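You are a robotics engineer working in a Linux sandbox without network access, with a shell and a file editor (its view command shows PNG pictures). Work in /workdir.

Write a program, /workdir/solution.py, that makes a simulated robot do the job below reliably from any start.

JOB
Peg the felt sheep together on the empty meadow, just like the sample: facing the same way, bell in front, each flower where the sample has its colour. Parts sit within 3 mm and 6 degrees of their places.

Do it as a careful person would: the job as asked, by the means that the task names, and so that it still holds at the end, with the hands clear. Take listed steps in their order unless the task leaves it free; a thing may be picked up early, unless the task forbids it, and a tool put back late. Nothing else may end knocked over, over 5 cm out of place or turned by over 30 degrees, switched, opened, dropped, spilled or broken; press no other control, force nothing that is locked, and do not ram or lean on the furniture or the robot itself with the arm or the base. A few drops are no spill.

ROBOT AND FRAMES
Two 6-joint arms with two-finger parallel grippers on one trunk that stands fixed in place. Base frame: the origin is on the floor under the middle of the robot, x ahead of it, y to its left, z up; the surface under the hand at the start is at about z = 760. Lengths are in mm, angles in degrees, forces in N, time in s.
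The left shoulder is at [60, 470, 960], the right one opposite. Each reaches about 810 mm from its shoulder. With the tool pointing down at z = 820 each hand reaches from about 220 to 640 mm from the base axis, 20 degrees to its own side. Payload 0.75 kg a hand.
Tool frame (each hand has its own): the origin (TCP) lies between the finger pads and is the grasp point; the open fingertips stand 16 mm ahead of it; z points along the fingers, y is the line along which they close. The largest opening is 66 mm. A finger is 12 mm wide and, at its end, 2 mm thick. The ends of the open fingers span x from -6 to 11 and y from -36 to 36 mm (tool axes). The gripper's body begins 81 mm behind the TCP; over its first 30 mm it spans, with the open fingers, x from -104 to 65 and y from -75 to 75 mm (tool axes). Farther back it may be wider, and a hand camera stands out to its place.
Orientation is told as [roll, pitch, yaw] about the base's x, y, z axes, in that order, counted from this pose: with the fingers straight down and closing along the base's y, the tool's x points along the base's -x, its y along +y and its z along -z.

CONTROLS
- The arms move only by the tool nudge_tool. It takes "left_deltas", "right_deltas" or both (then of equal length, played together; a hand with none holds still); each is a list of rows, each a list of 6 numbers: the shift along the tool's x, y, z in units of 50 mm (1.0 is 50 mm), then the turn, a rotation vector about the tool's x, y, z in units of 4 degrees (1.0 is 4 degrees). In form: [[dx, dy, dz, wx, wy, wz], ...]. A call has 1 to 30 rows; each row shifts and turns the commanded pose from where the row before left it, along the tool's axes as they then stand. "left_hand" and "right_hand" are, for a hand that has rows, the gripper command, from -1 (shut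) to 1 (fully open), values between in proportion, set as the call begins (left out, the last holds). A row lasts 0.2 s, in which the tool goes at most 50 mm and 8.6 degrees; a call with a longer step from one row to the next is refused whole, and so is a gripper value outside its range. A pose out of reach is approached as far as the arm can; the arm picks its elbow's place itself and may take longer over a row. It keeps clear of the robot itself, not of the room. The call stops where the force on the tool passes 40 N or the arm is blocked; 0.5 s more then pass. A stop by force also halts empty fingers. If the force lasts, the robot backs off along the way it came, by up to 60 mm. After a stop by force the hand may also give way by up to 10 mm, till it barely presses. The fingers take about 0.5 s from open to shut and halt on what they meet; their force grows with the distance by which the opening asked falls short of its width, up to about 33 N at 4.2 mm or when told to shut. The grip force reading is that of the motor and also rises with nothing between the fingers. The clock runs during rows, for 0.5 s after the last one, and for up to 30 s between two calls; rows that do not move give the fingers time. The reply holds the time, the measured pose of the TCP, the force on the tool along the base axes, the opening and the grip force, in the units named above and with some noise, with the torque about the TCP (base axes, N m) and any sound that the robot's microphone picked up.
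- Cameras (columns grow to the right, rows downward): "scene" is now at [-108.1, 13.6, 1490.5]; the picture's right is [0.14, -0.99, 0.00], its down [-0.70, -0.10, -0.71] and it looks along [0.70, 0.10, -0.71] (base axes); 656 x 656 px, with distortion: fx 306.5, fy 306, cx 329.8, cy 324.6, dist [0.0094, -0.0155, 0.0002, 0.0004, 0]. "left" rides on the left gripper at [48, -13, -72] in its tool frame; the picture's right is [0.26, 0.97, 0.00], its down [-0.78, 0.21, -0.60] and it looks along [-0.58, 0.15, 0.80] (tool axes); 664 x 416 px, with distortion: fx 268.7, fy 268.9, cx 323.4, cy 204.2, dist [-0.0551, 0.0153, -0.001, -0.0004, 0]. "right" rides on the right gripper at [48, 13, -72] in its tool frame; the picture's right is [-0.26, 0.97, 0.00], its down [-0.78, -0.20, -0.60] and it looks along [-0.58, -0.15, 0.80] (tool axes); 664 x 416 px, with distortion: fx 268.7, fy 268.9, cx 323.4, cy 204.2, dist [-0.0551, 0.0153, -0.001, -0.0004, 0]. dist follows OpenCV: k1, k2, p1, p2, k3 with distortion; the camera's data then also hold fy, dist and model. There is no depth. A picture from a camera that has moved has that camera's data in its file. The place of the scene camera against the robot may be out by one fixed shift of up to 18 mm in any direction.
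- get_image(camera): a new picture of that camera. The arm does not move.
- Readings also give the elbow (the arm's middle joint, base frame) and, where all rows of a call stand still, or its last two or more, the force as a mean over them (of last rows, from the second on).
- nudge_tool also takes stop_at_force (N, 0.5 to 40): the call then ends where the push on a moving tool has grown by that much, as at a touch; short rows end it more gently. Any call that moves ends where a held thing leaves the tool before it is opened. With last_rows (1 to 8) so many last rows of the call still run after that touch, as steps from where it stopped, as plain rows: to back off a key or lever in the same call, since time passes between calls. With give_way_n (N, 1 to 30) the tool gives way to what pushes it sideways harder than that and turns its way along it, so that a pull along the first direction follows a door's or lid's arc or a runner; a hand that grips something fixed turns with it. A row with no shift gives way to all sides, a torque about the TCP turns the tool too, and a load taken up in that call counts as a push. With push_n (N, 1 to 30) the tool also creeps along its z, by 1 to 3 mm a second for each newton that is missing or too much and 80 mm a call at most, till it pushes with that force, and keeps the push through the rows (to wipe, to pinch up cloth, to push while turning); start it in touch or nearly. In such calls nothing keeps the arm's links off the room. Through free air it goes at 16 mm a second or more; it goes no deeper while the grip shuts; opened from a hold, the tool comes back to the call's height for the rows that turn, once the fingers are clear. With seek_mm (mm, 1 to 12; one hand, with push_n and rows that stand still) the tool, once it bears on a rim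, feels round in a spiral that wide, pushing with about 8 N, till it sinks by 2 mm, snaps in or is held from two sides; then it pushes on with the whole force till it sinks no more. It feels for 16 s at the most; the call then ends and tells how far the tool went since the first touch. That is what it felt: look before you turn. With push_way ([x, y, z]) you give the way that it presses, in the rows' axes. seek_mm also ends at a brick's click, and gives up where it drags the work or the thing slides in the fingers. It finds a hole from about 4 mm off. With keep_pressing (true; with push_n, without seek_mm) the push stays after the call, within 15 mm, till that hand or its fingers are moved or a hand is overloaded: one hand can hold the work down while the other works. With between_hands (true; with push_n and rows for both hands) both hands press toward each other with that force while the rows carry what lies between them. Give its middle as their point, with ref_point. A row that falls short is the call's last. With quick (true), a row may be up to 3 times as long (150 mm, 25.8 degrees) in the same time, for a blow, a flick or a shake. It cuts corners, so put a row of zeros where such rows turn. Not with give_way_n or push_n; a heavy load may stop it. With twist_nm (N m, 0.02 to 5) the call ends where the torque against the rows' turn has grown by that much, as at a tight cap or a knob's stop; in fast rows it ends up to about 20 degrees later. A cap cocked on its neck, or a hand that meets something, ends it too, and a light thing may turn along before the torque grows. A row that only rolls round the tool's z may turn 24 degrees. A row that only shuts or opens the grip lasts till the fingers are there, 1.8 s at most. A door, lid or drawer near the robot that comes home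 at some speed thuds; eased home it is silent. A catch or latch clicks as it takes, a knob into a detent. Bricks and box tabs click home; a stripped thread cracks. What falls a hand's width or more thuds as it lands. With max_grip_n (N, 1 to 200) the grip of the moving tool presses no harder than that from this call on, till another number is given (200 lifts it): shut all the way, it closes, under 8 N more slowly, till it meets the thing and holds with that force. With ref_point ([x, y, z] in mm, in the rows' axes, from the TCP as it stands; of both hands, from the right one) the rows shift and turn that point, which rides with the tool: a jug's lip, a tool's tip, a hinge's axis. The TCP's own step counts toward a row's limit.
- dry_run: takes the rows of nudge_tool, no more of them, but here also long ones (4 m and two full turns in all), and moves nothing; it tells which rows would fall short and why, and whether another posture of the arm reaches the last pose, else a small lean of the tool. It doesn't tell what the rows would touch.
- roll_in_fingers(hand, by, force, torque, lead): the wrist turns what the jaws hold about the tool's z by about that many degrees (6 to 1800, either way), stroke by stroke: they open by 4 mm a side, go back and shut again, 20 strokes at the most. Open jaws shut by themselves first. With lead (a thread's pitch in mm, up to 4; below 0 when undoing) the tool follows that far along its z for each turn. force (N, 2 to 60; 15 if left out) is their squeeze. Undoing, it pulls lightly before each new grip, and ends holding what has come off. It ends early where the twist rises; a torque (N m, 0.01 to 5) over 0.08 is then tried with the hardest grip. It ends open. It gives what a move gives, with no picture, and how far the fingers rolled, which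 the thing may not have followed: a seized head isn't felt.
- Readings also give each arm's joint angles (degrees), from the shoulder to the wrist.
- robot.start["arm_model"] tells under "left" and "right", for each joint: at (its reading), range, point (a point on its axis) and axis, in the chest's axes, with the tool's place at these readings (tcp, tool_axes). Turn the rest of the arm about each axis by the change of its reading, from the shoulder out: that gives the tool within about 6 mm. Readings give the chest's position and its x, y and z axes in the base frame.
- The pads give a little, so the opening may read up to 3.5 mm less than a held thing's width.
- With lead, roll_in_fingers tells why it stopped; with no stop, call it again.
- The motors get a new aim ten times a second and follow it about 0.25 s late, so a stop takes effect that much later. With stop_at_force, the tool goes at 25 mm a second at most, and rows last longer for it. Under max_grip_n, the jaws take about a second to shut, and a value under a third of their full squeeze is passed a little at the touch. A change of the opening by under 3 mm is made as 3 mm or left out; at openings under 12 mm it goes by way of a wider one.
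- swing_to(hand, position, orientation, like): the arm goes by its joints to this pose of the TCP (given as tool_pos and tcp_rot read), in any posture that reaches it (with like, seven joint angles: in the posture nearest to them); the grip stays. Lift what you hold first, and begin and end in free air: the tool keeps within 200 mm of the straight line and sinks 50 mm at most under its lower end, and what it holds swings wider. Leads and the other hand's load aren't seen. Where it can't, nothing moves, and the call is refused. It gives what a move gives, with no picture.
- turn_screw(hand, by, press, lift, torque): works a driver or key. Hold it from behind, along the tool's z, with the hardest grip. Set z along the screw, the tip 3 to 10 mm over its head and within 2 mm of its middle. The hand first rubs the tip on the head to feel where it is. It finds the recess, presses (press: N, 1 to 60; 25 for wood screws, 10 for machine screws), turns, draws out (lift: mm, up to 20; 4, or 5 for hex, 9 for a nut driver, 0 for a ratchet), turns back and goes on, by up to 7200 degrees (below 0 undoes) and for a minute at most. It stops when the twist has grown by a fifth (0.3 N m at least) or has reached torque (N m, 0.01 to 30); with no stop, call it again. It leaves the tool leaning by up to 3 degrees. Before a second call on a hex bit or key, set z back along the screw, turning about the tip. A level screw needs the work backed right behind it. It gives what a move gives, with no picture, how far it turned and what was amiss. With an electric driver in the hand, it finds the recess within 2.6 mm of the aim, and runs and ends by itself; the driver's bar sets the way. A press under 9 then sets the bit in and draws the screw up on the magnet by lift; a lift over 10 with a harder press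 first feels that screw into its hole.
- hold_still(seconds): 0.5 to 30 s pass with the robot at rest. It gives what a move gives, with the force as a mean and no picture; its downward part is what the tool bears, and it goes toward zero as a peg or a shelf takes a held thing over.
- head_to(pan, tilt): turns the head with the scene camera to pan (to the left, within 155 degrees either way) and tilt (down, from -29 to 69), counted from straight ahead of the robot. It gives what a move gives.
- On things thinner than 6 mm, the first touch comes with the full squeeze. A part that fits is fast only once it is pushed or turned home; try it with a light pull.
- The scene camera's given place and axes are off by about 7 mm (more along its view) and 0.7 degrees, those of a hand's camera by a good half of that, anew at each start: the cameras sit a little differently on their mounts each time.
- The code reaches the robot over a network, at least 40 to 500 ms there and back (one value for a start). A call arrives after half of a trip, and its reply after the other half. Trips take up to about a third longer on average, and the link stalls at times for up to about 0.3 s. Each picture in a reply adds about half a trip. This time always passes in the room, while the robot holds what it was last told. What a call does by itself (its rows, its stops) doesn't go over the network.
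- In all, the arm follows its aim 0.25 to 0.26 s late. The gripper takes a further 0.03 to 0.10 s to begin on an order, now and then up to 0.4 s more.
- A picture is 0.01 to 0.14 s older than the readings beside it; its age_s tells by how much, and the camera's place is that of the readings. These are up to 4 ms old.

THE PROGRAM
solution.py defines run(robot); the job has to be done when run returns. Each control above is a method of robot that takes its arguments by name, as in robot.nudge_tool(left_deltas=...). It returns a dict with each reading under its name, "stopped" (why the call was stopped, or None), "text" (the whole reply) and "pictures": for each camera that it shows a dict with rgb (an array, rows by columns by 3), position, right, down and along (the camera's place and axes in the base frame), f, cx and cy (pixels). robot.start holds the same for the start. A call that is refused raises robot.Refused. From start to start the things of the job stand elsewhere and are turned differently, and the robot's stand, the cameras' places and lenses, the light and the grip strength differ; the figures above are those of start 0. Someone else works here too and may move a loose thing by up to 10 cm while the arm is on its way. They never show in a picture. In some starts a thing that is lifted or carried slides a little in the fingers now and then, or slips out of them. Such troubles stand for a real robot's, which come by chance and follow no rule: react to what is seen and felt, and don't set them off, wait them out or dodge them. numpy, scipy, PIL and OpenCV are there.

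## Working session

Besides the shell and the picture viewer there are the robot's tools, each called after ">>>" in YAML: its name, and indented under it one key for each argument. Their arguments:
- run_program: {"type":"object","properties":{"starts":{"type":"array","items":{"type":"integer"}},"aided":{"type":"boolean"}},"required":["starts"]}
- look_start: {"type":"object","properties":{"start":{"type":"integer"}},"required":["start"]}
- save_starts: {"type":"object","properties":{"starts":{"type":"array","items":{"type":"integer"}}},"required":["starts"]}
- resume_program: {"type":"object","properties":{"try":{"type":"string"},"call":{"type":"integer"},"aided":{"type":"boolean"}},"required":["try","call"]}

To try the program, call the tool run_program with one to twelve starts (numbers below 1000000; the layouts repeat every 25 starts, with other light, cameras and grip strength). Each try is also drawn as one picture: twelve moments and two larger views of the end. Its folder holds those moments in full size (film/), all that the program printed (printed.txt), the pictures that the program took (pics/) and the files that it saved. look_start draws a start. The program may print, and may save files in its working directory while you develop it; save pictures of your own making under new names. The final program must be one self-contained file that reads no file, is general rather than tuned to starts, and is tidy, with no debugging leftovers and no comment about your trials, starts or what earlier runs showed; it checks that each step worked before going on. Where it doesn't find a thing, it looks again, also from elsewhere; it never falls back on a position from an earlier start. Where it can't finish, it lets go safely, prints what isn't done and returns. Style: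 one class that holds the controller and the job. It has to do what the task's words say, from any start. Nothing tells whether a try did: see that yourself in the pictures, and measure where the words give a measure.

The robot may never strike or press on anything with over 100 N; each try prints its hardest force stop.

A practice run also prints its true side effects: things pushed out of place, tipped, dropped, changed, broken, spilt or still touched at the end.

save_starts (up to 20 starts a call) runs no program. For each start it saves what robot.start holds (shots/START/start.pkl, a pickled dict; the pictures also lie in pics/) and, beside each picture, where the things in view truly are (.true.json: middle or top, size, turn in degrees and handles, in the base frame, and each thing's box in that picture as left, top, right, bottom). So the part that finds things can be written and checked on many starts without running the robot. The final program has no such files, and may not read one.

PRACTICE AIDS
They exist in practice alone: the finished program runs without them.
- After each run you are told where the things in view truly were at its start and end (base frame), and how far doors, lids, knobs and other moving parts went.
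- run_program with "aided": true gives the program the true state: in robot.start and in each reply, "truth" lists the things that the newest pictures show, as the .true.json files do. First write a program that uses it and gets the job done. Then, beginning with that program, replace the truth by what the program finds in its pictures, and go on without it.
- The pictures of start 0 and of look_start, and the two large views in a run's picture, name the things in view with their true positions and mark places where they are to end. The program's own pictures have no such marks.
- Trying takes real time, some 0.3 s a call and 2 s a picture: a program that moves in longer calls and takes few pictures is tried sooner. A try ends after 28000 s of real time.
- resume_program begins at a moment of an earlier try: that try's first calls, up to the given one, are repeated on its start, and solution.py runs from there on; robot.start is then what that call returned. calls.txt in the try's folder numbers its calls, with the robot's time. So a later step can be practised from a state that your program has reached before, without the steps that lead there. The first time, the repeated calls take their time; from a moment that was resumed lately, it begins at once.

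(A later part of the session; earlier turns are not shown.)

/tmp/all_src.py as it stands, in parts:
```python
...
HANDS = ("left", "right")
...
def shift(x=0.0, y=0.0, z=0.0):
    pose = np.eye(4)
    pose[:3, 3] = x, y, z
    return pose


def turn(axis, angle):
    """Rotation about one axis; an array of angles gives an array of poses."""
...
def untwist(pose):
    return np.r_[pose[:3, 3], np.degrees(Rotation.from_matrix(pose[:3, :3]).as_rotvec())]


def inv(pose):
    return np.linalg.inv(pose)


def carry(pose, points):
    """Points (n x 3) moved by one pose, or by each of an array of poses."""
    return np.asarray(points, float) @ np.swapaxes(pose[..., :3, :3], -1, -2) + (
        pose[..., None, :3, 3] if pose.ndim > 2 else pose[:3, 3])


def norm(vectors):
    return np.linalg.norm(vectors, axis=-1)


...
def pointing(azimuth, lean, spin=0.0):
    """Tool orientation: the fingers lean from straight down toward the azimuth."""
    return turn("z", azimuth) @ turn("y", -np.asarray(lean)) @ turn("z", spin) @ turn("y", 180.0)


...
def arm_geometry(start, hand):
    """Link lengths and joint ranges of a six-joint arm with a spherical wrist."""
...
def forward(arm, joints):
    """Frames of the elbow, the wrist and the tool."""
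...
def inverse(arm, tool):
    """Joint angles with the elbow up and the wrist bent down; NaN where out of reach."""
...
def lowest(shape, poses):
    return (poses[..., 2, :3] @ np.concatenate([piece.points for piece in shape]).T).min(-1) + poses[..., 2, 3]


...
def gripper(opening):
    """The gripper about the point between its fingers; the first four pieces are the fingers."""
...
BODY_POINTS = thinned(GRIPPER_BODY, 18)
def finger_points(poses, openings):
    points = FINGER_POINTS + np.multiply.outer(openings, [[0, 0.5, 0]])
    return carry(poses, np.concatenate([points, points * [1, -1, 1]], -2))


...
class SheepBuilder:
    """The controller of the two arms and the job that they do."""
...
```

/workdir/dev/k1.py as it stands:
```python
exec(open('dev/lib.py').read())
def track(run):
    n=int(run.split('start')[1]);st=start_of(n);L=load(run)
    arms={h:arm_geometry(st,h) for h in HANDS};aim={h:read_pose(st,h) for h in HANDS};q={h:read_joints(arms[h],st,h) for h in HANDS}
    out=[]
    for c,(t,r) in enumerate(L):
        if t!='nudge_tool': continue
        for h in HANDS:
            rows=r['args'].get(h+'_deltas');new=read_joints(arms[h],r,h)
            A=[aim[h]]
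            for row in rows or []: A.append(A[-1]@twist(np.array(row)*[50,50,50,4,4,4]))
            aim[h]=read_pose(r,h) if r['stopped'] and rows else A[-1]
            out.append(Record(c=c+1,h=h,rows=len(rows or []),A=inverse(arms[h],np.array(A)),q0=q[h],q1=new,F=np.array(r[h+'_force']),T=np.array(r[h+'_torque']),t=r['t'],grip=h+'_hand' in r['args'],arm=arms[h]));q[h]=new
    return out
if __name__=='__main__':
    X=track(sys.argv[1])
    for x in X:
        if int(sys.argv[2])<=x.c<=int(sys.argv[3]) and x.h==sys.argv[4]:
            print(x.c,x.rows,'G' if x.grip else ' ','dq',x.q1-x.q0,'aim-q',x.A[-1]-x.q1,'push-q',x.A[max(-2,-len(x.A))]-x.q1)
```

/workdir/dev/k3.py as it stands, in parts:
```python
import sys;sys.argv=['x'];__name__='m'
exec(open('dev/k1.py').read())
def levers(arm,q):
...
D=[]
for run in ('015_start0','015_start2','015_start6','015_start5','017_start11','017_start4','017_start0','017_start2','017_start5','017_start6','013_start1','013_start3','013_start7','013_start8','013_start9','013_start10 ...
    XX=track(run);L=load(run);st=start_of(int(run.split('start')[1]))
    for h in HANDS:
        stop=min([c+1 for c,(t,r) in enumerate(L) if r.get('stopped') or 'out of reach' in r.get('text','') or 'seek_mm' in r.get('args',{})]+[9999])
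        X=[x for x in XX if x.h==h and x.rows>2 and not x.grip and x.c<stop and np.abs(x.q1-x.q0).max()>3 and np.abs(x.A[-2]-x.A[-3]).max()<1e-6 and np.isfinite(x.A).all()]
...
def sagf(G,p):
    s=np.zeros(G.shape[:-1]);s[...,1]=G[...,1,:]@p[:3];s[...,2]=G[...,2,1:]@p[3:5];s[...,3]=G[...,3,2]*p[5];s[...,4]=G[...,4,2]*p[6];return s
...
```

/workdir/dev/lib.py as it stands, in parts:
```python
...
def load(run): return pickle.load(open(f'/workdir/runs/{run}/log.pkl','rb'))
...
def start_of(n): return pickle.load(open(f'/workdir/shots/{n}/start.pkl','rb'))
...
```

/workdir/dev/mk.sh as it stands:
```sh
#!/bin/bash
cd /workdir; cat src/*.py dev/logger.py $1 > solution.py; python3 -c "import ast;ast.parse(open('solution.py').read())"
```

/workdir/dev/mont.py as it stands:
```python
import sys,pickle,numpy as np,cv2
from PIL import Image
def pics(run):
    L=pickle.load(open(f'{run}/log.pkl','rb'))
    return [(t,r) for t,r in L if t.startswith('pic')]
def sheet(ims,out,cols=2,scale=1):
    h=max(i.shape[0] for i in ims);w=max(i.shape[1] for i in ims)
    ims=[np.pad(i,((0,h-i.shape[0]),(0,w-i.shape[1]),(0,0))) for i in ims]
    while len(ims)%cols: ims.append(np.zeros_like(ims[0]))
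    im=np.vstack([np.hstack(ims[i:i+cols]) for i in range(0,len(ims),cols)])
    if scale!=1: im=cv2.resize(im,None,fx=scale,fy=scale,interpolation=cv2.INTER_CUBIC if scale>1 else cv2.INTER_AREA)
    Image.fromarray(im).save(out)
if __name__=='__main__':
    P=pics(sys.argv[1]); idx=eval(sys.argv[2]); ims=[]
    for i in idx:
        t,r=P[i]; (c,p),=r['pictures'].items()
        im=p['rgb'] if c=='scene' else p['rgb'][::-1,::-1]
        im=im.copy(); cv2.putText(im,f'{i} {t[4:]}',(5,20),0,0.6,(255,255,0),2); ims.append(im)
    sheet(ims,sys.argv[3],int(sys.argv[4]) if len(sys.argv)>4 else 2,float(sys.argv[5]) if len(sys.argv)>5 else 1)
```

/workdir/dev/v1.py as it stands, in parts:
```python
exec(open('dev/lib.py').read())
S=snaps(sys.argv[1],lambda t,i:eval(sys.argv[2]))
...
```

View /workdir/v_a.png

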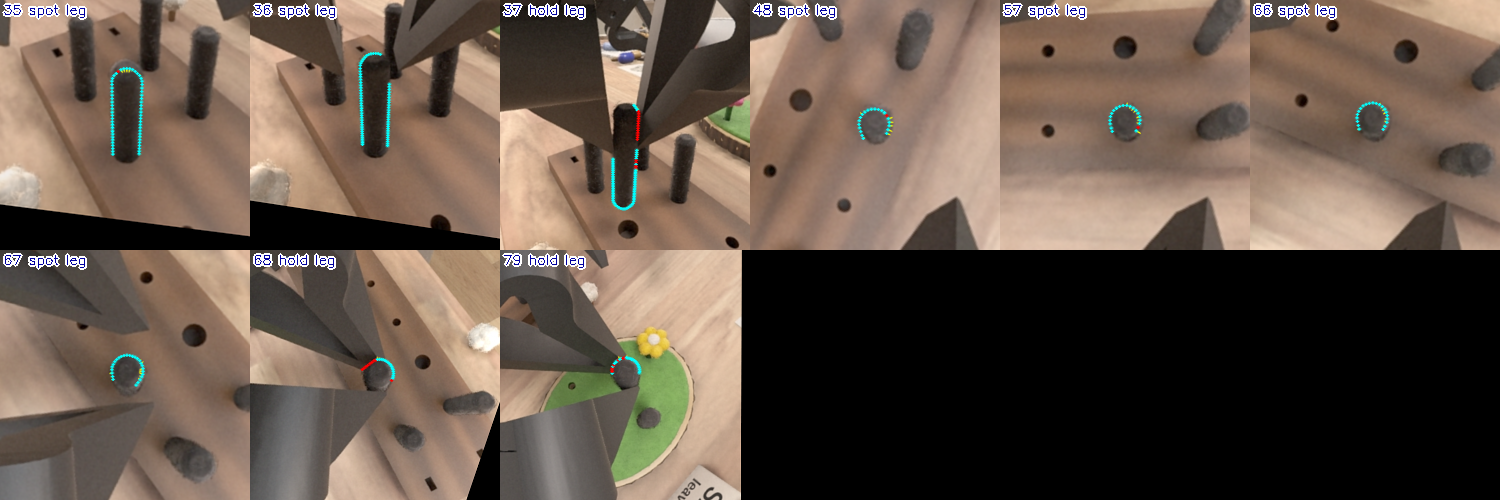

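```bash
cd /workdir; cat > dev/k4.py <<'E'
import sys;sys.argv=['x'];__name__='m'
exec(open('dev/k1.py').read())
import re,collections
seen=collections.Counter()
for run in ('015_start0','015_start2','015_start6','015_start5','017_start11','017_start4','017_start0','017_start2','017_start5','017_start6'):
    XX=track(run);L=load(run)
    for c,(t,r) in enumerate(L):
        if 'out of reach' in r.get('text',''):
            l=[l for l in r['text'].split('\n') if 'out of reach' in l][0]
            key=re.sub(r'[\d.-]+','',l);seen[key]+=1
            if seen[key]<=2:
                h='left' if 'left_deltas' in r['args'] else 'right'
                X=[x for x in XX if x.h==h and x.rows];k=[x.c for x in X].index(c+1)
                print(run,c+1,h,l)
                for x in X[k-1:k+4]: print('    ',x.c,x.rows,'q',x.q1.round(0),'aim-q',x.A[-1]-x.q1)
print(seen)
print(XX[0].arm.range)
E
OMP_NUM_THREADS=1 python3 dev/k4.py
```

```text
015_start6 660 left left hand out of reach, approached as far as the arm can: row 2 (row 2: the arm would meet the robot's body; short by 5.0 mm and 0.0 degrees)
     659 8 q [ 79.  61.  58. -68.  67. -73.] aim-q [ 0.28 -0.93  0.8  -0.19  0.01  0.98]
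     660 8 q [ 79.  60.  59. -68.  67. -73.] aim-q [ 0.9  -3.46  2.01  0.94  1.23 -0.23]
     661 3 q [ 79.  60.  59. -68.  67. -73.] aim-q [ 0.91 -3.14  1.74  0.53  1.24  0.06]
     664 30 q [ 56.  34.  63. -13.  81.  -5.] aim-q [ 0.35 -2.83  1.16 -0.08  1.31  1.34]
     665 10 q [51. 29. 63. -3. 84.  7.] aim-q [ 0.76 -2.    0.54 -0.33  1.44  1.4 ]
015_start6 741 left left hand out of reach, approached as far as the arm can: row 1 (row 1: the arm is stretched; short by 8.0 mm and 0.0 degrees)
     739 14 q [51. 61. 14. -2. 71. -2.] aim-q [ 0.12 -7.47 12.1  -1.19 -5.07  1.06]
     741 19 q [51. 61. 13. -2. 71. -2.] aim-q [ 16.55 -10.69  13.38 -20.19  18.73  86.14]
     743 27 q [51. 62. 12. -2. 72. -2.] aim-q [-14.16 -12.54  16.64  15.36  18.45 -81.5 ]
     745 30 q [51. 62. 12. -1. 71. -2.] aim-q [-13.38 -44.22  53.57  -1.9    3.43   1.78]
     746 25 q [ 42.  18. 108.  -1.  34.   3.] aim-q [-16.98 -38.87   8.72  -2.45  42.18  -2.74]
015_start6 743 left left hand out of reach, approached as far as the arm can: row 1 (row 1: the arm is stretched; short by 13.0 mm and 6.0 degrees)
     741 19 q [51. 61. 13. -2. 71. -2.] aim-q [ 16.55 -10.69  13.38 -20.19  18.73  86.14]
     743 27 q [51. 62. 12. -2. 72. -2.] aim-q [-14.16 -12.54  16.64  15.36  18.45 -81.5 ]
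     745 30 q [51. 62. 12. -1. 71. -2.] aim-q [-13.38 -44.22  53.57  -1.9    3.43   1.78]
     746 25 q [ 42.  18. 108.  -1.  34.   3.] aim-q [-16.98 -38.87   8.72  -2.45  42.18  -2.74]
     756 26 q [53. 54. 64. -0. 29. -1.] aim-q [ -1.76 -30.48   1.75  -4.78  58.29  10.55]
015_start5 102 left left hand out of reach, approached as far as the arm can: row 10 (row 10: the arm would meet the robot's body; short by 10.0 mm and 1.0 degrees)
     101 30 q [ 77.  16. 113. -51.  54.  89.] aim-q [ 0.18  0.37 -0.79  0.42 -0.12 -0.31]
     102 20 q [ 95.  29. 106. -68.  51. 118.] aim-q [  0.     9.95 -15.64   1.29   6.52  -0.17]
     143 22 q [66. 12. 87. -1. 79.  4.] aim-q [ 4.11  3.01 -4.11 -2.61 -3.27  9.62]
     145 17 q [ 49.   6. 109.  12.  34. -23.] aim-q [  6.03   0.68  -0.04 -12.54  -7.03  19.26]
     147 24 q [ 73.  26.  77. -19.  67.  84.] aim-q [ 1.94  5.   -9.67 -4.04  2.1   8.28]
015_start5 164 right right hand out of reach, approached as far as the arm can: row 5 (row 5: the arm would meet the robot's body; short by 11.0 mm and 1.0 degrees)
     163 30 q [ 81.  34.  74. -16.  86. 101.] aim-q [ 0.15  0.08  0.36  0.24 -0.31  0.45]
     164 9 q [ 81.  41.  74. -16.  86. 101.] aim-q [-0.21  0.63  0.82  0.39 -0.39  0.2 ]
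     166 30 q [ 29. -15. 113.  -3.  70.   4.] aim-q [-0.27  0.2   0.33 -0.92 -0.03  0.33]
     167 7 q [ 25. -19. 116.  -2.  69.  -3.] aim-q [ 0.05  1.13 -0.45 -1.37  0.28  0.62]
     179 26 q [ 68.   2. 104.  -6.  66.  15.] aim-q [-0.91  0.66 -0.25  0.59 -0.   -0.66]
015_start5 188 right right hand out of reach, approached as far as the arm can: row 30 (row 30: the arm would meet the robot's body; short by 9.0 mm and 1.0 degrees)
     186 4 q [ 34.  23.  80.  18.  64. -96.] aim-q [-0.11  0.09  0.11 -0.88 -0.38  0.53]
     188 30 q [ 86.  42.  76. -25.  85. -71.] aim-q [-0.32  1.73  0.64  0.53 -0.49 -0.01]
     189 4 q [ 86.  42.  76. -25.  85. -71.] aim-q [-0.69  0.92  1.01  0.65 -0.52 -0.04]
     191 3 q [ 86.  41.  76. -25.  85. -71.] aim-q [-0.5   1.01  0.62  0.75 -0.32 -0.14]
     192 10 q [ 86.  41.  77. -25.  84. -71.] aim-q [-1.23  3.05  4.21  0.3  -7.17  2.96]
015_start5 247 left left hand out of reach, approached as far as the arm can: row 5 (row 5: joint 2 at its end (1 is at the shoulder); short by 19.0 mm and 4.0 degrees)
     237 16 q [ 26.  47.  44.  13.  81. -74.] aim-q [  4.51 -64.31  71.2  -19.18 -15.3   80.07]
     247 30 q [ 38.  66.  16.  14.  94. -90.] aim-q [ 37.61 -32.67  66.52 -66.96 -48.15 162.64]
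     248 18 q [ 17.  49.  48.   8. 106. -97.] aim-q [ 79.35 -13.52  52.95 -91.98 -75.74 238.16]
     250 3 q [ 17.  49.  48.   9. 106. -97.] aim-q [ 79.34 -13.51  52.61 -92.18 -75.59 238.07]
     251 30 q [ 21.  65.  17.   7. 122. -97.] aim-q [  8.89 -33.52  66.03   9.85 -51.2   25.31]
015_start5 251 left left hand out of reach, approached as far as the arm can: row 2 (row 2: joint 5 at its end (1 is at the shoulder); short by 26.0 mm and 5.0 degrees)
     250 3 q [ 17.  49.  48.   9. 106. -97.] aim-q [ 79.34 -13.51  52.61 -92.18 -75.59 238.07]
     251 30 q [ 21.  65.  17.   7. 122. -97.] aim-q [  8.89 -33.52  66.03   9.85 -51.2   25.31]
     252 30 q [ 30.   6. 127.  41.  48. -77.] aim-q [ 35.1   15.26  -6.29  15.64 -47.21  30.97]
     253 26 q [ 78. -13. 157.  99.   8. -70.] aim-q [  18.39   52.54  -58.17 -186.91   20.88  215.79]
     255 3 q [ 78. -13. 157.  98.   8. -70.] aim-q [  18.41   52.64  -58.12 -186.6    20.89  215.6 ]
015_start5 400 left left hand out of reach, approached as far as the arm can: row 1 (row 1: joint 2, 5 at its end (1 is at the shoulder); short by 3.0 mm and 1.0 degrees)
     398 9 q [ 44.  70.  62.  67. 122. -84.] aim-q [  4.5  -35.98  -4.41 -66.12 -54.82  13.66]
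     400 30 q [ 45.  70.  63.  68. 125. -84.] aim-q [ -0.07 -35.94  17.8  -43.03 -28.02  49.38]
     401 30 q [ 43.  65.  69.  67. 116. -80.] aim-q [-10.74 -86.94  45.33 -85.97 -51.65  97.98]
     402 30 q [ 40.  14.  96.  12.  83. -17.] aim-q [ 0.03 -0.17 -0.59 -0.67  0.5   1.24]
     403 23 q [ 31. -22. 115. -18.  64.  17.] aim-q [ 1.53  1.14 -1.17 -1.21  0.68  1.33]
Counter({"left hand out of reach, approached as far as the arm can: row  (row : the arm would meet the robot's body; short by  mm and  degrees)": 30, 'left hand out of reach, approached as far as the arm can: row  (row : joint  at its end ( is at the shoulder); short by  mm and  degrees)': 17, "right hand out of reach, approached as far as the arm can: row  (row : the arm would meet the robot's body; short by  mm and  degrees)": 13, 'left hand out of reach, approached as far as the arm can: row  (row : the arm is stretched; short by  mm and  degrees)': 5, 'left hand out of reach, approached as far as the arm can: row  (row : joint ,  at its end ( is at the shoulder); short by  mm and  degrees)': 1})
[[-175.  175.]
 [-104.   70.]
 [   2.  178.]
 [-175.  175.]
 [-105.  126.]
 [-175.  175.]]
```

```bash
cd /workdir; cat > dev/e11.py <<'E'
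def run(robot):
    b=SheepBuilder(robot);rng=np.random.default_rng(int(robot.start['left_tool_pos'][0]*10));out=[]
    for k in range(700):
        hand=HANDS[k%2];s=1 if hand=='left' else -1;arm=b.arms[hand]
        while True:
            P=shift(rng.uniform(120,380),rng.uniform(-250,350)*s,rng.uniform(770,1060))@pointing(rng.uniform(0,360),rng.uniform(0,66),rng.uniform(0,360))
            q=inverse(arm,P)
            if np.isfinite(q).all() and np.all(q>arm.range[:,0]+3) and np.all(q<arm.range[:,1]-3) and abs(q[3])<125 and q[4]>10:
                w=forward(arm,q)[1][:3,3]
                if 60<norm(w[:2])<260 and w[0]>0: break
        path=forward(arm,np.linspace(inverse(arm,arm.aim),q,13))[2]
        rows=[(untwist(inv(a)@c)/[50,50,50,4,4,4]).tolist() for a,c in zip(path,path[1:])]
        try: t=robot.dry_run(**{hand+'_deltas':rows})['text']
        except robot.Refused as e: t='REFUSED '+str(e)
        out.append((hand,q,t))
        if k<4: print(t)
    pickle.dump(out,open('dry.pkl','wb'))
E
bash dev/mk.sh dev/e11.py
```

```text
(no output)
```

>>> run_program:
  starts: [0,5]
  aided: true

```text
start 0: the program ran to its end; ended at 78 s after 700 calls; force stops 0; side effects: none; picture: runs/018_start0/film.png
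truly, at the start (base frame, mm): green meadow base middle [534.0, -56.0, 770.0], turned 136.0 degrees; black sheep leg middle [460.0, 104.0, 792.0], turned -135.0 degrees; black sheep leg middle [489.0, 76.0, 792.0], turned -135.0 degrees; black sheep leg middle [433.0, 77.0, 792.0], turned -135.0 degrees; black sheep leg middle [462.0, 49.0, 792.0], turned -135.0 degrees; yellow felt flower middle [347.0, -9.0, 785.0], turned -135.0 degrees; pink felt flower middle [377.0, 21.0, 785.0], turned -135.0 degrees; blue felt flower middle [375.0, -37.0, 785.0], turned -135.0 degrees; orange felt flower middle [405.0, -8.0, 785.0], turned -135.0 degrees; woolly sheep body middle [606.0, 47.0, 796.0], turned 158.0 degrees; red bell collar middle [313.0, -58.0, 764.0], turned 144.0 degrees; black sheep head middle [416.0, -115.0, 777.0], turned 145.0 degrees; black sheep ear middle [525.0, 167.0, 764.0], turned -151.0 degrees; black sheep ear middle [590.0, 193.0, 764.0], turned -115.0 degrees; cream wool tuft middle [563.0, 128.0, 774.0], turned 61.0 degrees; cream wool tuft middle [498.0, -168.0, 774.0], turned -28.0 degrees
truly, at the end (base frame, mm): green meadow base middle [534.0, -56.0, 770.0], turned 136.0 degrees; black sheep leg middle [460.0, 104.0, 792.0], turned -135.0 degrees; black sheep leg middle [489.0, 76.0, 792.0], turned -135.0 degrees; black sheep leg middle [433.0, 77.0, 792.0], turned -135.0 degrees; black sheep leg middle [462.0, 49.0, 792.0], turned -135.0 degrees; yellow felt flower middle [347.0, -9.0, 785.0], turned -135.0 degrees; pink felt flower middle [377.0, 21.0, 785.0], turned -135.0 degrees; blue felt flower middle [375.0, -37.0, 785.0], turned -135.0 degrees; orange felt flower middle [405.0, -8.0, 785.0], turned -135.0 degrees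; woolly sheep body middle [606.0, 47.0, 796.0], turned 158.0 degrees; red bell collar middle [313.0, -58.0, 764.0], turned 144.0 degrees; black sheep head middle [416.0, -115.0, 777.0], turned 145.0 degrees; black sheep ear middle [525.0, 167.0, 764.0], turned -151.0 degrees; black sheep ear middle [590.0, 193.0, 764.0], turned -115.0 degrees; cream wool tuft middle [563.0, 128.0, 774.0], turned 61.0 degrees; cream wool tuft middle [498.0, -168.0, 774.0], turned -28.0 degrees
every row is in reach
right hand would fall short: row 11, 12 (row 11: the arm would meet the robot's body; short by 29.0 mm and 3.0 degrees; no clear posture reaches the last pose from here)
left hand would fall short: row 10, 11, 12 (row 10: the arm would meet the robot's body; short by 13.0 mm and 8.0 degrees; no clear posture reaches the last pose from here)
every row is in reach

start 5: the program ran to its end; ended at 33 s after 700 calls; force stops 0; side effects: none; picture: runs/018_start5/film.png
truly, at the start (base frame, mm): green meadow base middle [412.0, -42.0, 770.0], turned -92.0 degrees; black sheep leg middle [267.0, 3.0, 792.0], turned -92.0 degrees; black sheep leg middle [307.0, 2.0, 792.0], turned -92.0 degrees; black sheep leg middle [266.0, -35.0, 792.0], turned -92.0 degrees; black sheep leg middle [305.0, -36.0, 792.0], turned -92.0 degrees; yellow felt flower middle [262.0, -157.0, 785.0], turned -92.0 degrees; pink felt flower middle [263.0, -115.0, 785.0], turned -92.0 degrees; blue felt flower middle [302.0, -158.0, 785.0], turned -92.0 degrees; orange felt flower middle [303.0, -116.0, 785.0], turned -92.0 degrees; woolly sheep body middle [494.0, -195.0, 796.0], turned -86.0 degrees; red bell collar middle [387.0, -197.0, 764.0], turned 32.0 degrees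; black sheep head middle [284.0, -226.0, 777.0], turned 142.0 degrees; black sheep ear middle [444.0, 101.0, 764.0], turned -64.0 degrees; black sheep ear middle [322.0, 159.0, 764.0], turned 24.0 degrees; cream wool tuft middle [410.0, 144.0, 774.0], turned 94.0 degrees; cream wool tuft middle [287.0, 89.0, 774.0], turned -75.0 degrees
truly, at the end (base frame, mm): green meadow base middle [412.0, -42.0, 770.0], turned -92.0 degrees; black sheep leg middle [267.0, 3.0, 792.0], turned -92.0 degrees; black sheep leg middle [307.0, 2.0, 792.0], turned -92.0 degrees; black sheep leg middle [266.0, -35.0, 792.0], turned -92.0 degrees; black sheep leg middle [305.0, -36.0, 792.0], turned -92.0 degrees; yellow felt flower middle [262.0, -157.0, 785.0], turned -92.0 degrees; pink felt flower middle [263.0, -115.0, 785.0], turned -92.0 degrees; blue felt flower middle [302.0, -158.0, 785.0], turned -92.0 degrees; orange felt flower middle [303.0, -116.0, 785.0], turned -92.0 degrees; woolly sheep body middle [494.0, -195.0, 796.0], turned -86.0 degrees; red bell collar middle [387.0, -197.0, 764.0], turned 32.0 degrees; black sheep head middle [284.0, -226.0, 777.0], turned 142.0 degrees; black sheep ear middle [444.0, 101.0, 764.0], turned -64.0 degrees; black sheep ear middle [322.0, 159.0, 764.0], turned 24.0 degrees; cream wool tuft middle [410.0, 144.0, 774.0], turned 94.0 degrees; cream wool tuft middle [287.0, 89.0, 774.0], turned -75.0 degrees
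every row is in reach
every row is in reach
every row is in reach
every row is in reach
```

```bash
cd /workdir; cat > dev/k5.py <<'E'
exec(open('dev/lib.py').read())
import matplotlib;matplotlib.use('Agg');import matplotlib.pyplot as plt
fig,ax=plt.subplots(2,3,figsize=(15,9))
for row,n in enumerate((0,5)):
    D=pickle.load(open(f'runs/018_start{n}/dry.pkl','rb'));st=start_of(n);X=[]
    for h,q,t in D:
        arm=arm_geometry(st,h);e,w,P=forward(arm,q);s=np.array([1,1 if h=='left' else -1,1])
        bad='12 (' in t and 'body' in t
        if 'every row' in t or bad: X.append(np.r_[bad,w[:3,3]*s,P[:3,3]*s,e[:3,3]*s])
    X=np.array(X);print(len(X),X[:,0].mean())
    c=np.where(X[:,0]>0,'r','g')
    ax[row,0].scatter(X[:,1],X[:,2],c=c,s=8);ax[row,0].grid();ax[row,0].set_title('wrist xy')
    ax[row,1].scatter(norm(X[:,1:3]),X[:,3],c=c,s=8);ax[row,1].grid();ax[row,1].set_title('wrist r z')
    ax[row,2].scatter(norm(X[:,1:3]),norm(X[:,4:6]),c=c,s=8);ax[row,2].grid();ax[row,2].set_title('wrist r, tool r')
plt.tight_layout();plt.savefig('v_a.png',dpi=80)
E
OMP_NUM_THREADS=1 python3 dev/k5.py
```

```text
Traceback (most recent call last):
  File "/workdir/dev/k5.py", line 2, in <module>
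    import matplotlib;matplotlib.use('Agg');import matplotlib.pyplot as plt
    ^^^^^^^^^^^^^^^^^
ModuleNotFoundError: No module named 'matplotlib'
```

View /workdir/v_a.png

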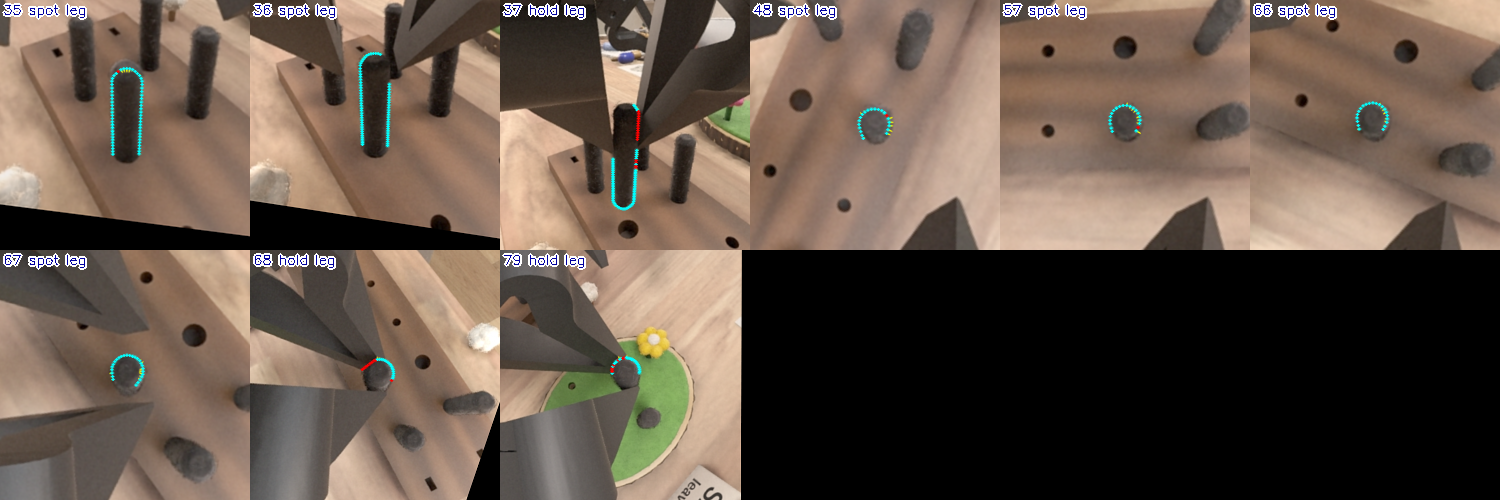

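```bash
cd /workdir; cat > dev/k5.py <<'E'
exec(open('dev/lib.py').read())
X=[]
for row,n in enumerate((0,5)):
    D=pickle.load(open(f'runs/018_start{n}/dry.pkl','rb'));st=start_of(n)
    for h,q,t in D:
        arm=arm_geometry(st,h);e,w,P=forward(arm,q);s=np.array([1,1 if h=='left' else -1,1])
        bad='12 (' in t and 'body' in t
        if 'every row' in t or bad: X.append(Record(bad=bad,w=w[:3,3]*s,P=P[:3,3]*s,e=e[:3,3]*s,g=carry(P,BODY_POINTS)*s,t=t,q=q))
B=np.array([x.bad for x in X]);W=np.array([x.w for x in X]);print(len(X),B.mean())
print('wrist x rows, y cols: bad/total')
for x in range(20,260,20):
    print(x,' '.join((lambda m:f'{B[m].sum():2d}/{m.sum():<2d}')((W[:,0]>=x)&(W[:,0]<x+20)&(W[:,1]>=y)&(W[:,1]<y+40)) for y in range(-200,240,40)))
def d(x,hx,hy,cx):
    pts=np.r_[x.g,np.linspace(x.e,x.w,10)];r=np.r_[np.zeros(len(x.g)),np.full(10,40)]
    return (norm(np.maximum(np.abs(pts[:,:2]-[cx,0])-[hx,hy],0))-r).min()
res=[]
for hy in (0,30,60,90,120):
  for cx in (-150,-100,-50,0,30):
    v=np.array([d(x,0,hy,cx) for x in X]);th=np.percentile(v[B],100);res.append(((v[~B]<th).mean(),hy,cx,th,np.percentile(v[~B],1)))
for r in sorted(res)[:4]: print(np.array(r))
res=[]
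for hy in (0,30,60,90,120):
  for cx in (-150,-100,-50,0,30):
    v=norm(np.maximum(np.abs(W[:,:2]-[cx,0])-[0,hy],0));th=np.percentile(v[B],100);res.append(((v[~B]<th).mean(),hy,cx,th,np.percentile(v[~B],1)))
for r in sorted(res)[:4]: print(np.array(r))
for x in sorted([x for x in X if x.bad],key=lambda x:-norm(x.w[:2]))[:8]: print(x.w.round(),x.P.round(),x.q.round(),x.t[26:110])
E
OMP_NUM_THREADS=1 python3 dev/k5.py
```

```text
1338 0.23318385650224216
wrist x rows, y cols: bad/total
20  0/0   0/0   3/6   4/8   0/0   0/0   1/3   2/4   1/4   2/3   2/5 
40  0/0   0/0   1/3   0/3   0/1   1/2   4/9   2/5   3/8   3/7   3/5 
60  0/0   0/1   0/5   1/6   1/3   2/13  1/8   2/8   3/6   2/5   3/11
80  0/0   1/1   0/3   4/13  5/8   1/6   0/11  2/5   4/10  4/13  6/13
100  0/0   0/0   3/7   1/9   3/9   2/17  2/8   3/17  6/14  3/10  2/12
120  0/0   0/1   4/12  6/16  5/15  5/23 10/19  3/11  8/26  2/17  1/9 
140  0/0   0/0   7/15  4/19  7/17  4/20  4/18  6/26  3/17  8/14  1/4 
160  0/0   0/0   3/8   8/25  7/22  3/15  4/20  5/28  4/22  5/16  1/2 
180  0/0   0/0   4/15  7/25  4/27  4/24  3/20  5/31  5/29  1/9   0/0 
200  0/0   0/0   1/6   3/19  7/24  5/20  3/30  3/29  0/15  0/0   0/0 
220  0/0   0/0   0/6   4/22  2/20  5/29  2/26  1/19  1/5   0/0   0/0 
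240  0/0   0/0   0/0   3/15  1/18  2/19  0/19  0/2   0/0   0/0   0/0 
[  0.88 120.    30.   110.4  -34.4 ]
[  0.89 120.     0.   139.38 -19.33]
[  0.89  90.   -50.   195.75  26.39]
[   0.9    90.   -100.    243.68   75.82]
[   0.98   30.   -150.    401.09  179.88]
[   0.98   30.   -100.    351.09  134.18]
[  0.98  30.   -50.   301.09  89.61]
[  0.98  30.     0.   251.34  51.58]
[161. 203. 977.] [188. 253. 785.] [ 69.  15. 135. -18.  43.  -9.] t: row 10, 11, 12 (row 10: the arm would meet the robot's body; short by 16.0 mm and
[ 13. 259. 922.] [138. 344. 791.] [102.  21. 149. -38.  57. 103.] t: row 7, 8, 9, 10, 11, 12 (row 7: the arm would meet the robot's body; short by 30.
[246. -79. 986.] [190.   1. 811.] [ 71.  60.  44.   8. 104.  36.] t: row 12 (row 12: the arm would meet the robot's body; short by 22.0 mm and 3.0 deg
[ 85. 244. 970.] [199. 342. 839.] [ 84.   9. 147. -44.  64.  -6.] t: row 10, 11, 12 (row 10: the arm would meet the robot's body; short by 12.0 mm and
[229. 120. 964.] [152. 179. 789.] [  64.   29.  111.   14.   67. -161.] : row 10, 11, 12 (row 10: the arm would meet the robot's body; short by 11.0 mm and 
[196. 166. 949.] [203. 301. 801.] [  66.   25.  125.  -19.   71. -109.] t: row 12 (row 12: the arm would meet the robot's body; short by 6.0 mm and 4.0 degr
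[247. -70. 976.] [141. -78. 807.] [71. 58. 50. 32. 82. 50.] t: row 11, 12 (row 11: the arm would meet the robot's body; short by 22.0 mm and 2.0
[249. -61. 928.] [ 168. -189.  799.] [70. 61. 54. 57. 46. 51.] : row 10, 11, 12 (row 10: the arm would meet the robot's body; short by 8.0 mm and 1
```

```bash
cd /workdir; cat >> dev/k5.py <<'E'
print('======')
T=np.array([x.P for x in X])
print('tool x rows, z cols')
for x in range(120,380,20):
    print(x,' '.join((lambda m:f'{B[m].sum():2d}/{m.sum():<2d}')((T[:,0]>=x)&(T[:,0]<x+20)&(T[:,2]>=y)&(T[:,2]<y+20)) for y in range(770,1060,20)))
print('tool x rows, y cols, z<830')
for x in range(120,380,20):
    print(x,' '.join((lambda m:f'{B[m].sum():2d}/{m.sum():<2d}')((T[:,0]>=x)&(T[:,0]<x+20)&(T[:,1]>=y)&(T[:,1]<y+50)&(T[:,2]<830)) for y in range(-250,350,50)))
E
OMP_NUM_THREADS=1 python3 dev/k5.py | sed -n '/======/,$p'
```

```text
======
tool x rows, z cols
120  9/9  16/16 12/12 15/17  2/9   0/13  0/17  0/14  0/12  0/10  0/8   0/16  0/7   0/6   0/6 
140 13/13 21/21 15/15 15/18  2/11  0/11  0/5   0/14  0/9   0/15  0/12  0/15  0/18  0/9   0/5 
160 13/13 15/15 20/20  6/8   3/11  0/5   0/11  0/20  0/9   0/12  0/16  0/17  0/16  0/11  0/1 
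180 11/11 11/11  8/8  12/16  0/6   0/8   0/6   0/12  0/9   0/9   0/11  0/8   0/13  0/12  0/4 
200 11/12  7/9   6/8   6/14  2/8   0/10  0/7   0/9   0/13  0/8   0/13  0/7   0/3   0/8   0/2 
220  5/6   7/12  5/11  0/9   2/12  0/15  0/9   0/6   0/7   0/8   0/5   0/9   0/8   0/10  0/4 
240  7/8   8/10  0/6   2/14  0/5   0/8   0/3   0/7   0/9   0/5   0/8   0/5   0/10  0/4   0/2 
260  5/8   6/12  3/4   2/6   0/7   0/3   0/5   0/10  0/4   0/8   0/4   0/1   0/2   0/5   0/3 
280  3/4   2/6   1/2   0/0   0/3   0/7   0/4   0/6   0/6   0/9   0/3   0/5   0/4   0/3   0/1 
300  1/1   2/2   0/4   0/4   0/7   0/4   0/2   0/5   0/5   0/1   0/3   0/3   0/2   0/3   0/0 
320  0/1   0/1   0/2   0/8   0/2   0/3   0/1   0/1   0/2   0/3   0/2   0/3   0/3   0/2   0/0 
340  0/3   0/0   0/2   0/5   0/1   0/3   0/3   0/1   0/2   0/4   0/1   0/1   0/2   0/3   0/2 
360  0/0   0/0   0/2   0/1   0/2   0/2   0/2   0/3   0/1   0/1   0/1   0/3   0/2   0/1   0/1 
tool x rows, y cols, z<830
120  0/0   1/1   1/1   6/6   7/7   5/5   6/6   3/3   2/2   3/3   2/2   1/1 
140  0/0   2/2   3/3   7/7   3/3   8/8   3/3   8/8   6/6   7/7   1/1   1/1 
160  1/1   2/2   5/5   5/5   2/2   9/9   6/6   6/6   3/3   7/7   0/0   2/2 
180  1/1   0/0   2/2   3/3   2/2   7/7   5/5   4/4   0/0   3/3   2/2   1/1 
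200  1/1   0/1   3/3   2/2   4/5   2/2   6/6   1/3   1/2   1/1   2/2   1/1 
220  2/2   0/1   2/3   1/4   3/4   0/2   2/3   3/6   1/1   1/1   1/1   1/1 
240  0/0   1/1   0/0   3/4   1/2   4/9   1/2   2/2   2/3   0/0   1/1   0/0 
260  0/0   0/0   1/1   0/3   3/4   1/5   2/2   2/3   1/2   3/3   1/1   0/0 
280  0/0   0/0   1/2   0/1   1/2   1/1   1/3   1/1   0/1   1/1   0/0   0/0 
300  0/0   0/0   0/1   1/2   1/3   0/0   1/1   0/0   0/0   0/0   0/0   0/0 
320  0/0   0/0   0/0   0/0   0/0   0/1   0/0   0/3   0/0   0/0   0/0   0/0 
340  0/0   0/0   0/0   0/0   0/1   0/1   0/0   0/2   0/1   0/0   0/0   0/0 
360  0/0   0/0   0/1   0/0   0/0   0/1   0/0   0/0   0/0   0/0   0/0   0/0 
```

```bash
cd /workdir; cat > dev/k6.py <<'E'
exec(open('dev/lib.py').read())
X=[]
for row,n in enumerate((0,5)):
    D=pickle.load(open(f'runs/018_start{n}/dry.pkl','rb'));st=start_of(n)
    for h,q,t in D:
        arm=arm_geometry(st,h);e,w,P=forward(arm,q)
        bad='12 (' in t and 'body' in t
        if ('every row' in t or bad) and lowest(gripper(66.),P)>763: X.append(Record(bad=bad,P=P,t=t,q=q,h=h))
B=np.array([x.bad for x in X]);P=np.array([x.P for x in X]);print(len(B),B.sum())
def res(p):
    # two spheres on the tool against a quarter space
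    ds=[]
    for c in (p[2:6],p[6:10]):
        q=carry(P,[[c[0],c[1],c[2]]])[:,0];ds.append(norm(np.maximum(q[:,[0,2]]-p[:2],0))-c[3])
    return np.min(ds,0)
best=[]
for X0 in range(80,300,10):
  for Z0 in range(700,850,10):
    for name,pts in (('all',np.r_[BODY_POINTS,finger_points(np.eye(4),66.)[::5]]),('tcp',np.zeros((1,3))),('axis',np.linspace((0,0,0),(0,0,-150),6)),('body',BODY_POINTS)):
        q=carry(P,pts);v=norm(np.maximum(q[...,[0,2]]-[X0,Z0],0)).min(1);o=np.argsort(v)
        err=np.cumsum(~B[o])+(B.sum()-np.cumsum(B[o]));k=np.argmin(err);best.append((err[k],name,X0,Z0,v[o][k],v[B].max(),(v[~B]<v[B].max()).sum()))
for nm in ('all','tcp','axis','body'):
    for b in sorted(x for x in best if x[1]==nm)[:3]: print(b)
    for b in sorted((x for x in best if x[1]==nm),key=lambda b:b[-1])[:2]: print('   ',b)
for x in sorted([x for x in X if x.bad],key=lambda x:-x.P[0,3])[:14]: print(x.P[:3,3].round(),'z',x.P[:3,2],'x',x.P[:3,0],round(lowest(gripper(66.),x.P)),x.t[-100:-45])
E
OMP_NUM_THREADS=1 python3 dev/k6.py
```

```text
1248 235
(np.int64(16), 'all', 150, 800, np.float64(30.14097537104735), np.float64(37.97545057122123), np.int64(30))
(np.int64(18), 'all', 150, 790, np.float64(39.49928879642039), np.float64(47.447932088193575), np.int64(37))
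(np.int64(18), 'all', 160, 810, np.float64(20.0809124677985), np.float64(25.711145457768236), np.int64(33))
    (np.int64(47), 'all', 180, 840, np.float64(0.0), np.float64(0.0), np.int64(0))
    (np.int64(68), 'all', 190, 840, np.float64(0.0), np.float64(0.0), np.int64(0))
(np.int64(54), 'tcp', 150, 720, np.float64(136.02033639377188), np.float64(180.94545016289317), np.int64(203))
(np.int64(54), 'tcp', 180, 800, np.float64(54.0194576892765), np.float64(125.78791344050353), np.int64(325))
(np.int64(55), 'tcp', 120, 700, np.float64(158.05863754182843), np.float64(216.32677658562608), np.int64(235))
    (np.int64(80), 'tcp', 230, 770, np.float64(67.6800582063538), np.float64(92.7884016234741), np.int64(109))
    (np.int64(83), 'tcp', 240, 790, np.float64(44.72823693862847), np.float64(72.7884016234741), np.int64(109))
(np.int64(50), 'axis', 170, 810, np.float64(46.58669052626678), np.float64(107.44460556488993), np.int64(276))
(np.int64(50), 'axis', 180, 820, np.float64(33.97281841297651), np.float64(93.41291661865351), np.int64(261))
(np.int64(51), 'axis', 150, 780, np.float64(76.74869549972685), np.float64(141.85505332197383), np.int64(279))
    (np.int64(81), 'axis', 230, 770, np.float64(67.6800582063538), np.float64(92.7884016234741), np.int64(110))
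    (np.int64(77), 'axis', 250, 830, np.float64(8.174617396749909), np.float64(32.7884016234741), np.int64(110))
(np.int64(104), 'body', 90, 830, np.float64(62.32660988412101), np.float64(98.31265040531886), np.int64(193))
(np.int64(105), 'body', 80, 810, np.float64(84.05211639552616), np.float64(119.62461721361787), np.int64(196))
(np.int64(105), 'body', 80, 820, np.float64(76.15714101574436), np.float64(110.6118263345372), np.int64(191))
    (np.int64(107), 'body', 120, 840, np.float64(44.195306131484024), np.float64(76.76981117341599), np.int64(179))
    (np.int64(108), 'body', 80, 840, np.float64(58.19356085466636), np.float64(94.38239196900697), np.int64(183))
[306. -59. 794.] z [ 0.69  0.08 -0.72] x [ 0.6  -0.61  0.51] 763 last pose from here; it does with the tool turned by [-
[305.  82. 807.] z [ 0.57  0.29 -0.77] x [ 0.82 -0.31  0.49] 778 last pose from here; it does with the tool turned by [-
[286. -61. 824.] z [ 0.69 -0.5  -0.52] x [ 0.58 -0.03  0.81] 786 last pose from here; it does with the tool turned by [1
[ 281. -111.  806.] z [ 0.75 -0.37 -0.55] x [-0.36 -0.92  0.14] 768 ast pose from here; it does with the tool turned by [-1
[280.  28. 794.] z [ 0.56  0.33 -0.76] x [0.17 0.85 0.49] 764 e last pose from here; it does with the tool turned by 
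[276. -66. 850.] z [ 0.72 -0.56 -0.42] x [ 0.39 -0.18  0.9 ] 796  last pose from here; it does with the tool turned by [
[267. 123. 813.] z [ 0.64 -0.35 -0.69] x [-0.3  -0.93  0.19] 777  last pose from here; it does with the tool turned by [
[ 267. -148.  825.] z [ 0.8  -0.25 -0.54] x [-0.31  0.6  -0.74] 798 last pose from here; it does with the tool turned by [-
[ 266. -205.  822.] z [ 0.83 -0.3  -0.48] x [-0.1   0.75 -0.65] 785 ast pose from here; it does with the tool turned by [-3
[263. -75. 794.] z [ 0.7  -0.01 -0.71] x [-0.54  0.65 -0.54] 764 last pose from here; it does with the tool turned by [-
[ 260. -134.  837.] z [ 0.64 -0.42 -0.64] x [0.73 0.08 0.68] 811  last pose from here; it does with the tool turned by [
[256. 118. 798.] z [ 0.55 -0.33 -0.77] x [ 0.34  0.93 -0.15] 764  last pose from here; it does with the tool turned by [
[253. -34. 843.] z [ 0.71  0.45 -0.54] x [-0.3   0.89  0.35] 806  last pose from here; it does with the tool turned by [
[252. -44. 807.] z [ 0.66 -0.37 -0.66] x [0.6  0.79 0.15] 770  last pose from here; it does with the tool turned by [
```

```bash
cd /workdir; cat > dev/k7.py <<'E'
exec(open('dev/lib.py').read())
D=[Record(**d) for d in pickle.load(open('/tmp/k3.pkl','rb'))]
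D=[d for d in D if d.run not in('015_start0','015_start6')]
def trial(name,sagf,n,init):
    def res(p,d):
        A0=d.P0.copy()
        if init: A0=forward(d.arm,d.q0+sagf(d.G0,p))[2];A0[:3,:3]=turn('y',180)[:3,:3]
        return np.nan_to_num(inverse(d.arm,A0@inv(d.P0)@d.A)-d.Q-sagf(d.G,p))
    s=least_squares(lambda p:np.concatenate([res(p,d).ravel() for d in D]),np.zeros(n),loss='soft_l1',f_scale=.2)
    r=np.concatenate([res(s.x,d) for d in D]);r2=np.concatenate([res(s.x,d)-res(s.x,d).mean(0) for d in D])
    print(name,init,s.x,'\n   sd',r.std(0),'within',r2.std(0))
for init in (0,1):
    trial('const',lambda G,p:p+0*G[...,0],6,init)
    trial('tool',lambda G,p:G[...,2]*p,6,init)
    trial('tool+c',lambda G,p:G[...,2]*p[:6]+p[6:],12,init)
    trial('all+c',lambda G,p:np.sum(G*p[:18].reshape(6,3),-1)+p[18:],24,init)
E
OMP_NUM_THREADS=1 python3 dev/k7.py
```

```text
const 0 [-0.   -0.64  0.27 -0.17 -0.3   0.1 ] 
   sd [0.26 0.74 0.94 0.41 0.6  0.4 ] within [0.24 0.7  0.88 0.35 0.57 0.37]
tool 0 [ 0.    1.24 -0.79 -0.5   4.24  0.  ] 
   sd [0.26 0.64 0.94 0.42 0.6  0.4 ] within [0.24 0.61 0.87 0.35 0.57 0.37]
tool+c 0 [ 0.    4.21 -1.96 -0.64  1.51  0.   -0.    1.72 -0.42 -0.17 -0.23  0.1 ] 
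   sd [0.26 0.53 0.94 0.42 0.59 0.4 ] within [0.24 0.51 0.88 0.35 0.56 0.37]
all+c 0 [ 0.    0.    0.   -0.85  5.46  0.4  -0.72 -0.5  -1.94 -6.19  6.94 -0.64 -0.05 -0.18  1.51 -0.   -0.   -0.   -0.    2.1  -0.55 -0.17 -0.23  0.1 ] 
   sd [0.26 0.51 0.94 0.42 0.59 0.4 ] within [0.24 0.48 0.87 0.35 0.56 0.37]
const 1 [-0.22 -0.8  -0.46  0.04 -0.05  0.03] 
   sd [0.19 0.56 0.61 0.26 0.42 0.28] within [0.17 0.53 0.54 0.23 0.38 0.26]
tool 1 [ 0.    2.29  1.47  2.97 -0.82  0.  ] 
   sd [0.21 0.52 0.73 0.24 0.48 0.3 ] within [0.18 0.48 0.66 0.22 0.44 0.28]
tool+c 1 [ 0.    3.06  0.95  3.04  0.67 -3.78 -0.23  0.38 -0.12  0.05  0.04  0.01] 
   sd [0.19 0.51 0.72 0.23 0.46 0.28] within [0.17 0.48 0.66 0.21 0.43 0.26]
all+c 1 [ 0.   10.89 15.8   4.27 -1.36  0.7  -0.1   2.96  2.49 -0.71 -0.45  2.82  0.11  0.03  0.04 -0.   -0.    0.   -0.25 -0.56  1.17  0.05 -0.01  0.  ] 
   sd [0.19 0.41 0.59 0.23 0.41 0.27] within [0.17 0.37 0.53 0.2  0.37 0.26]
```

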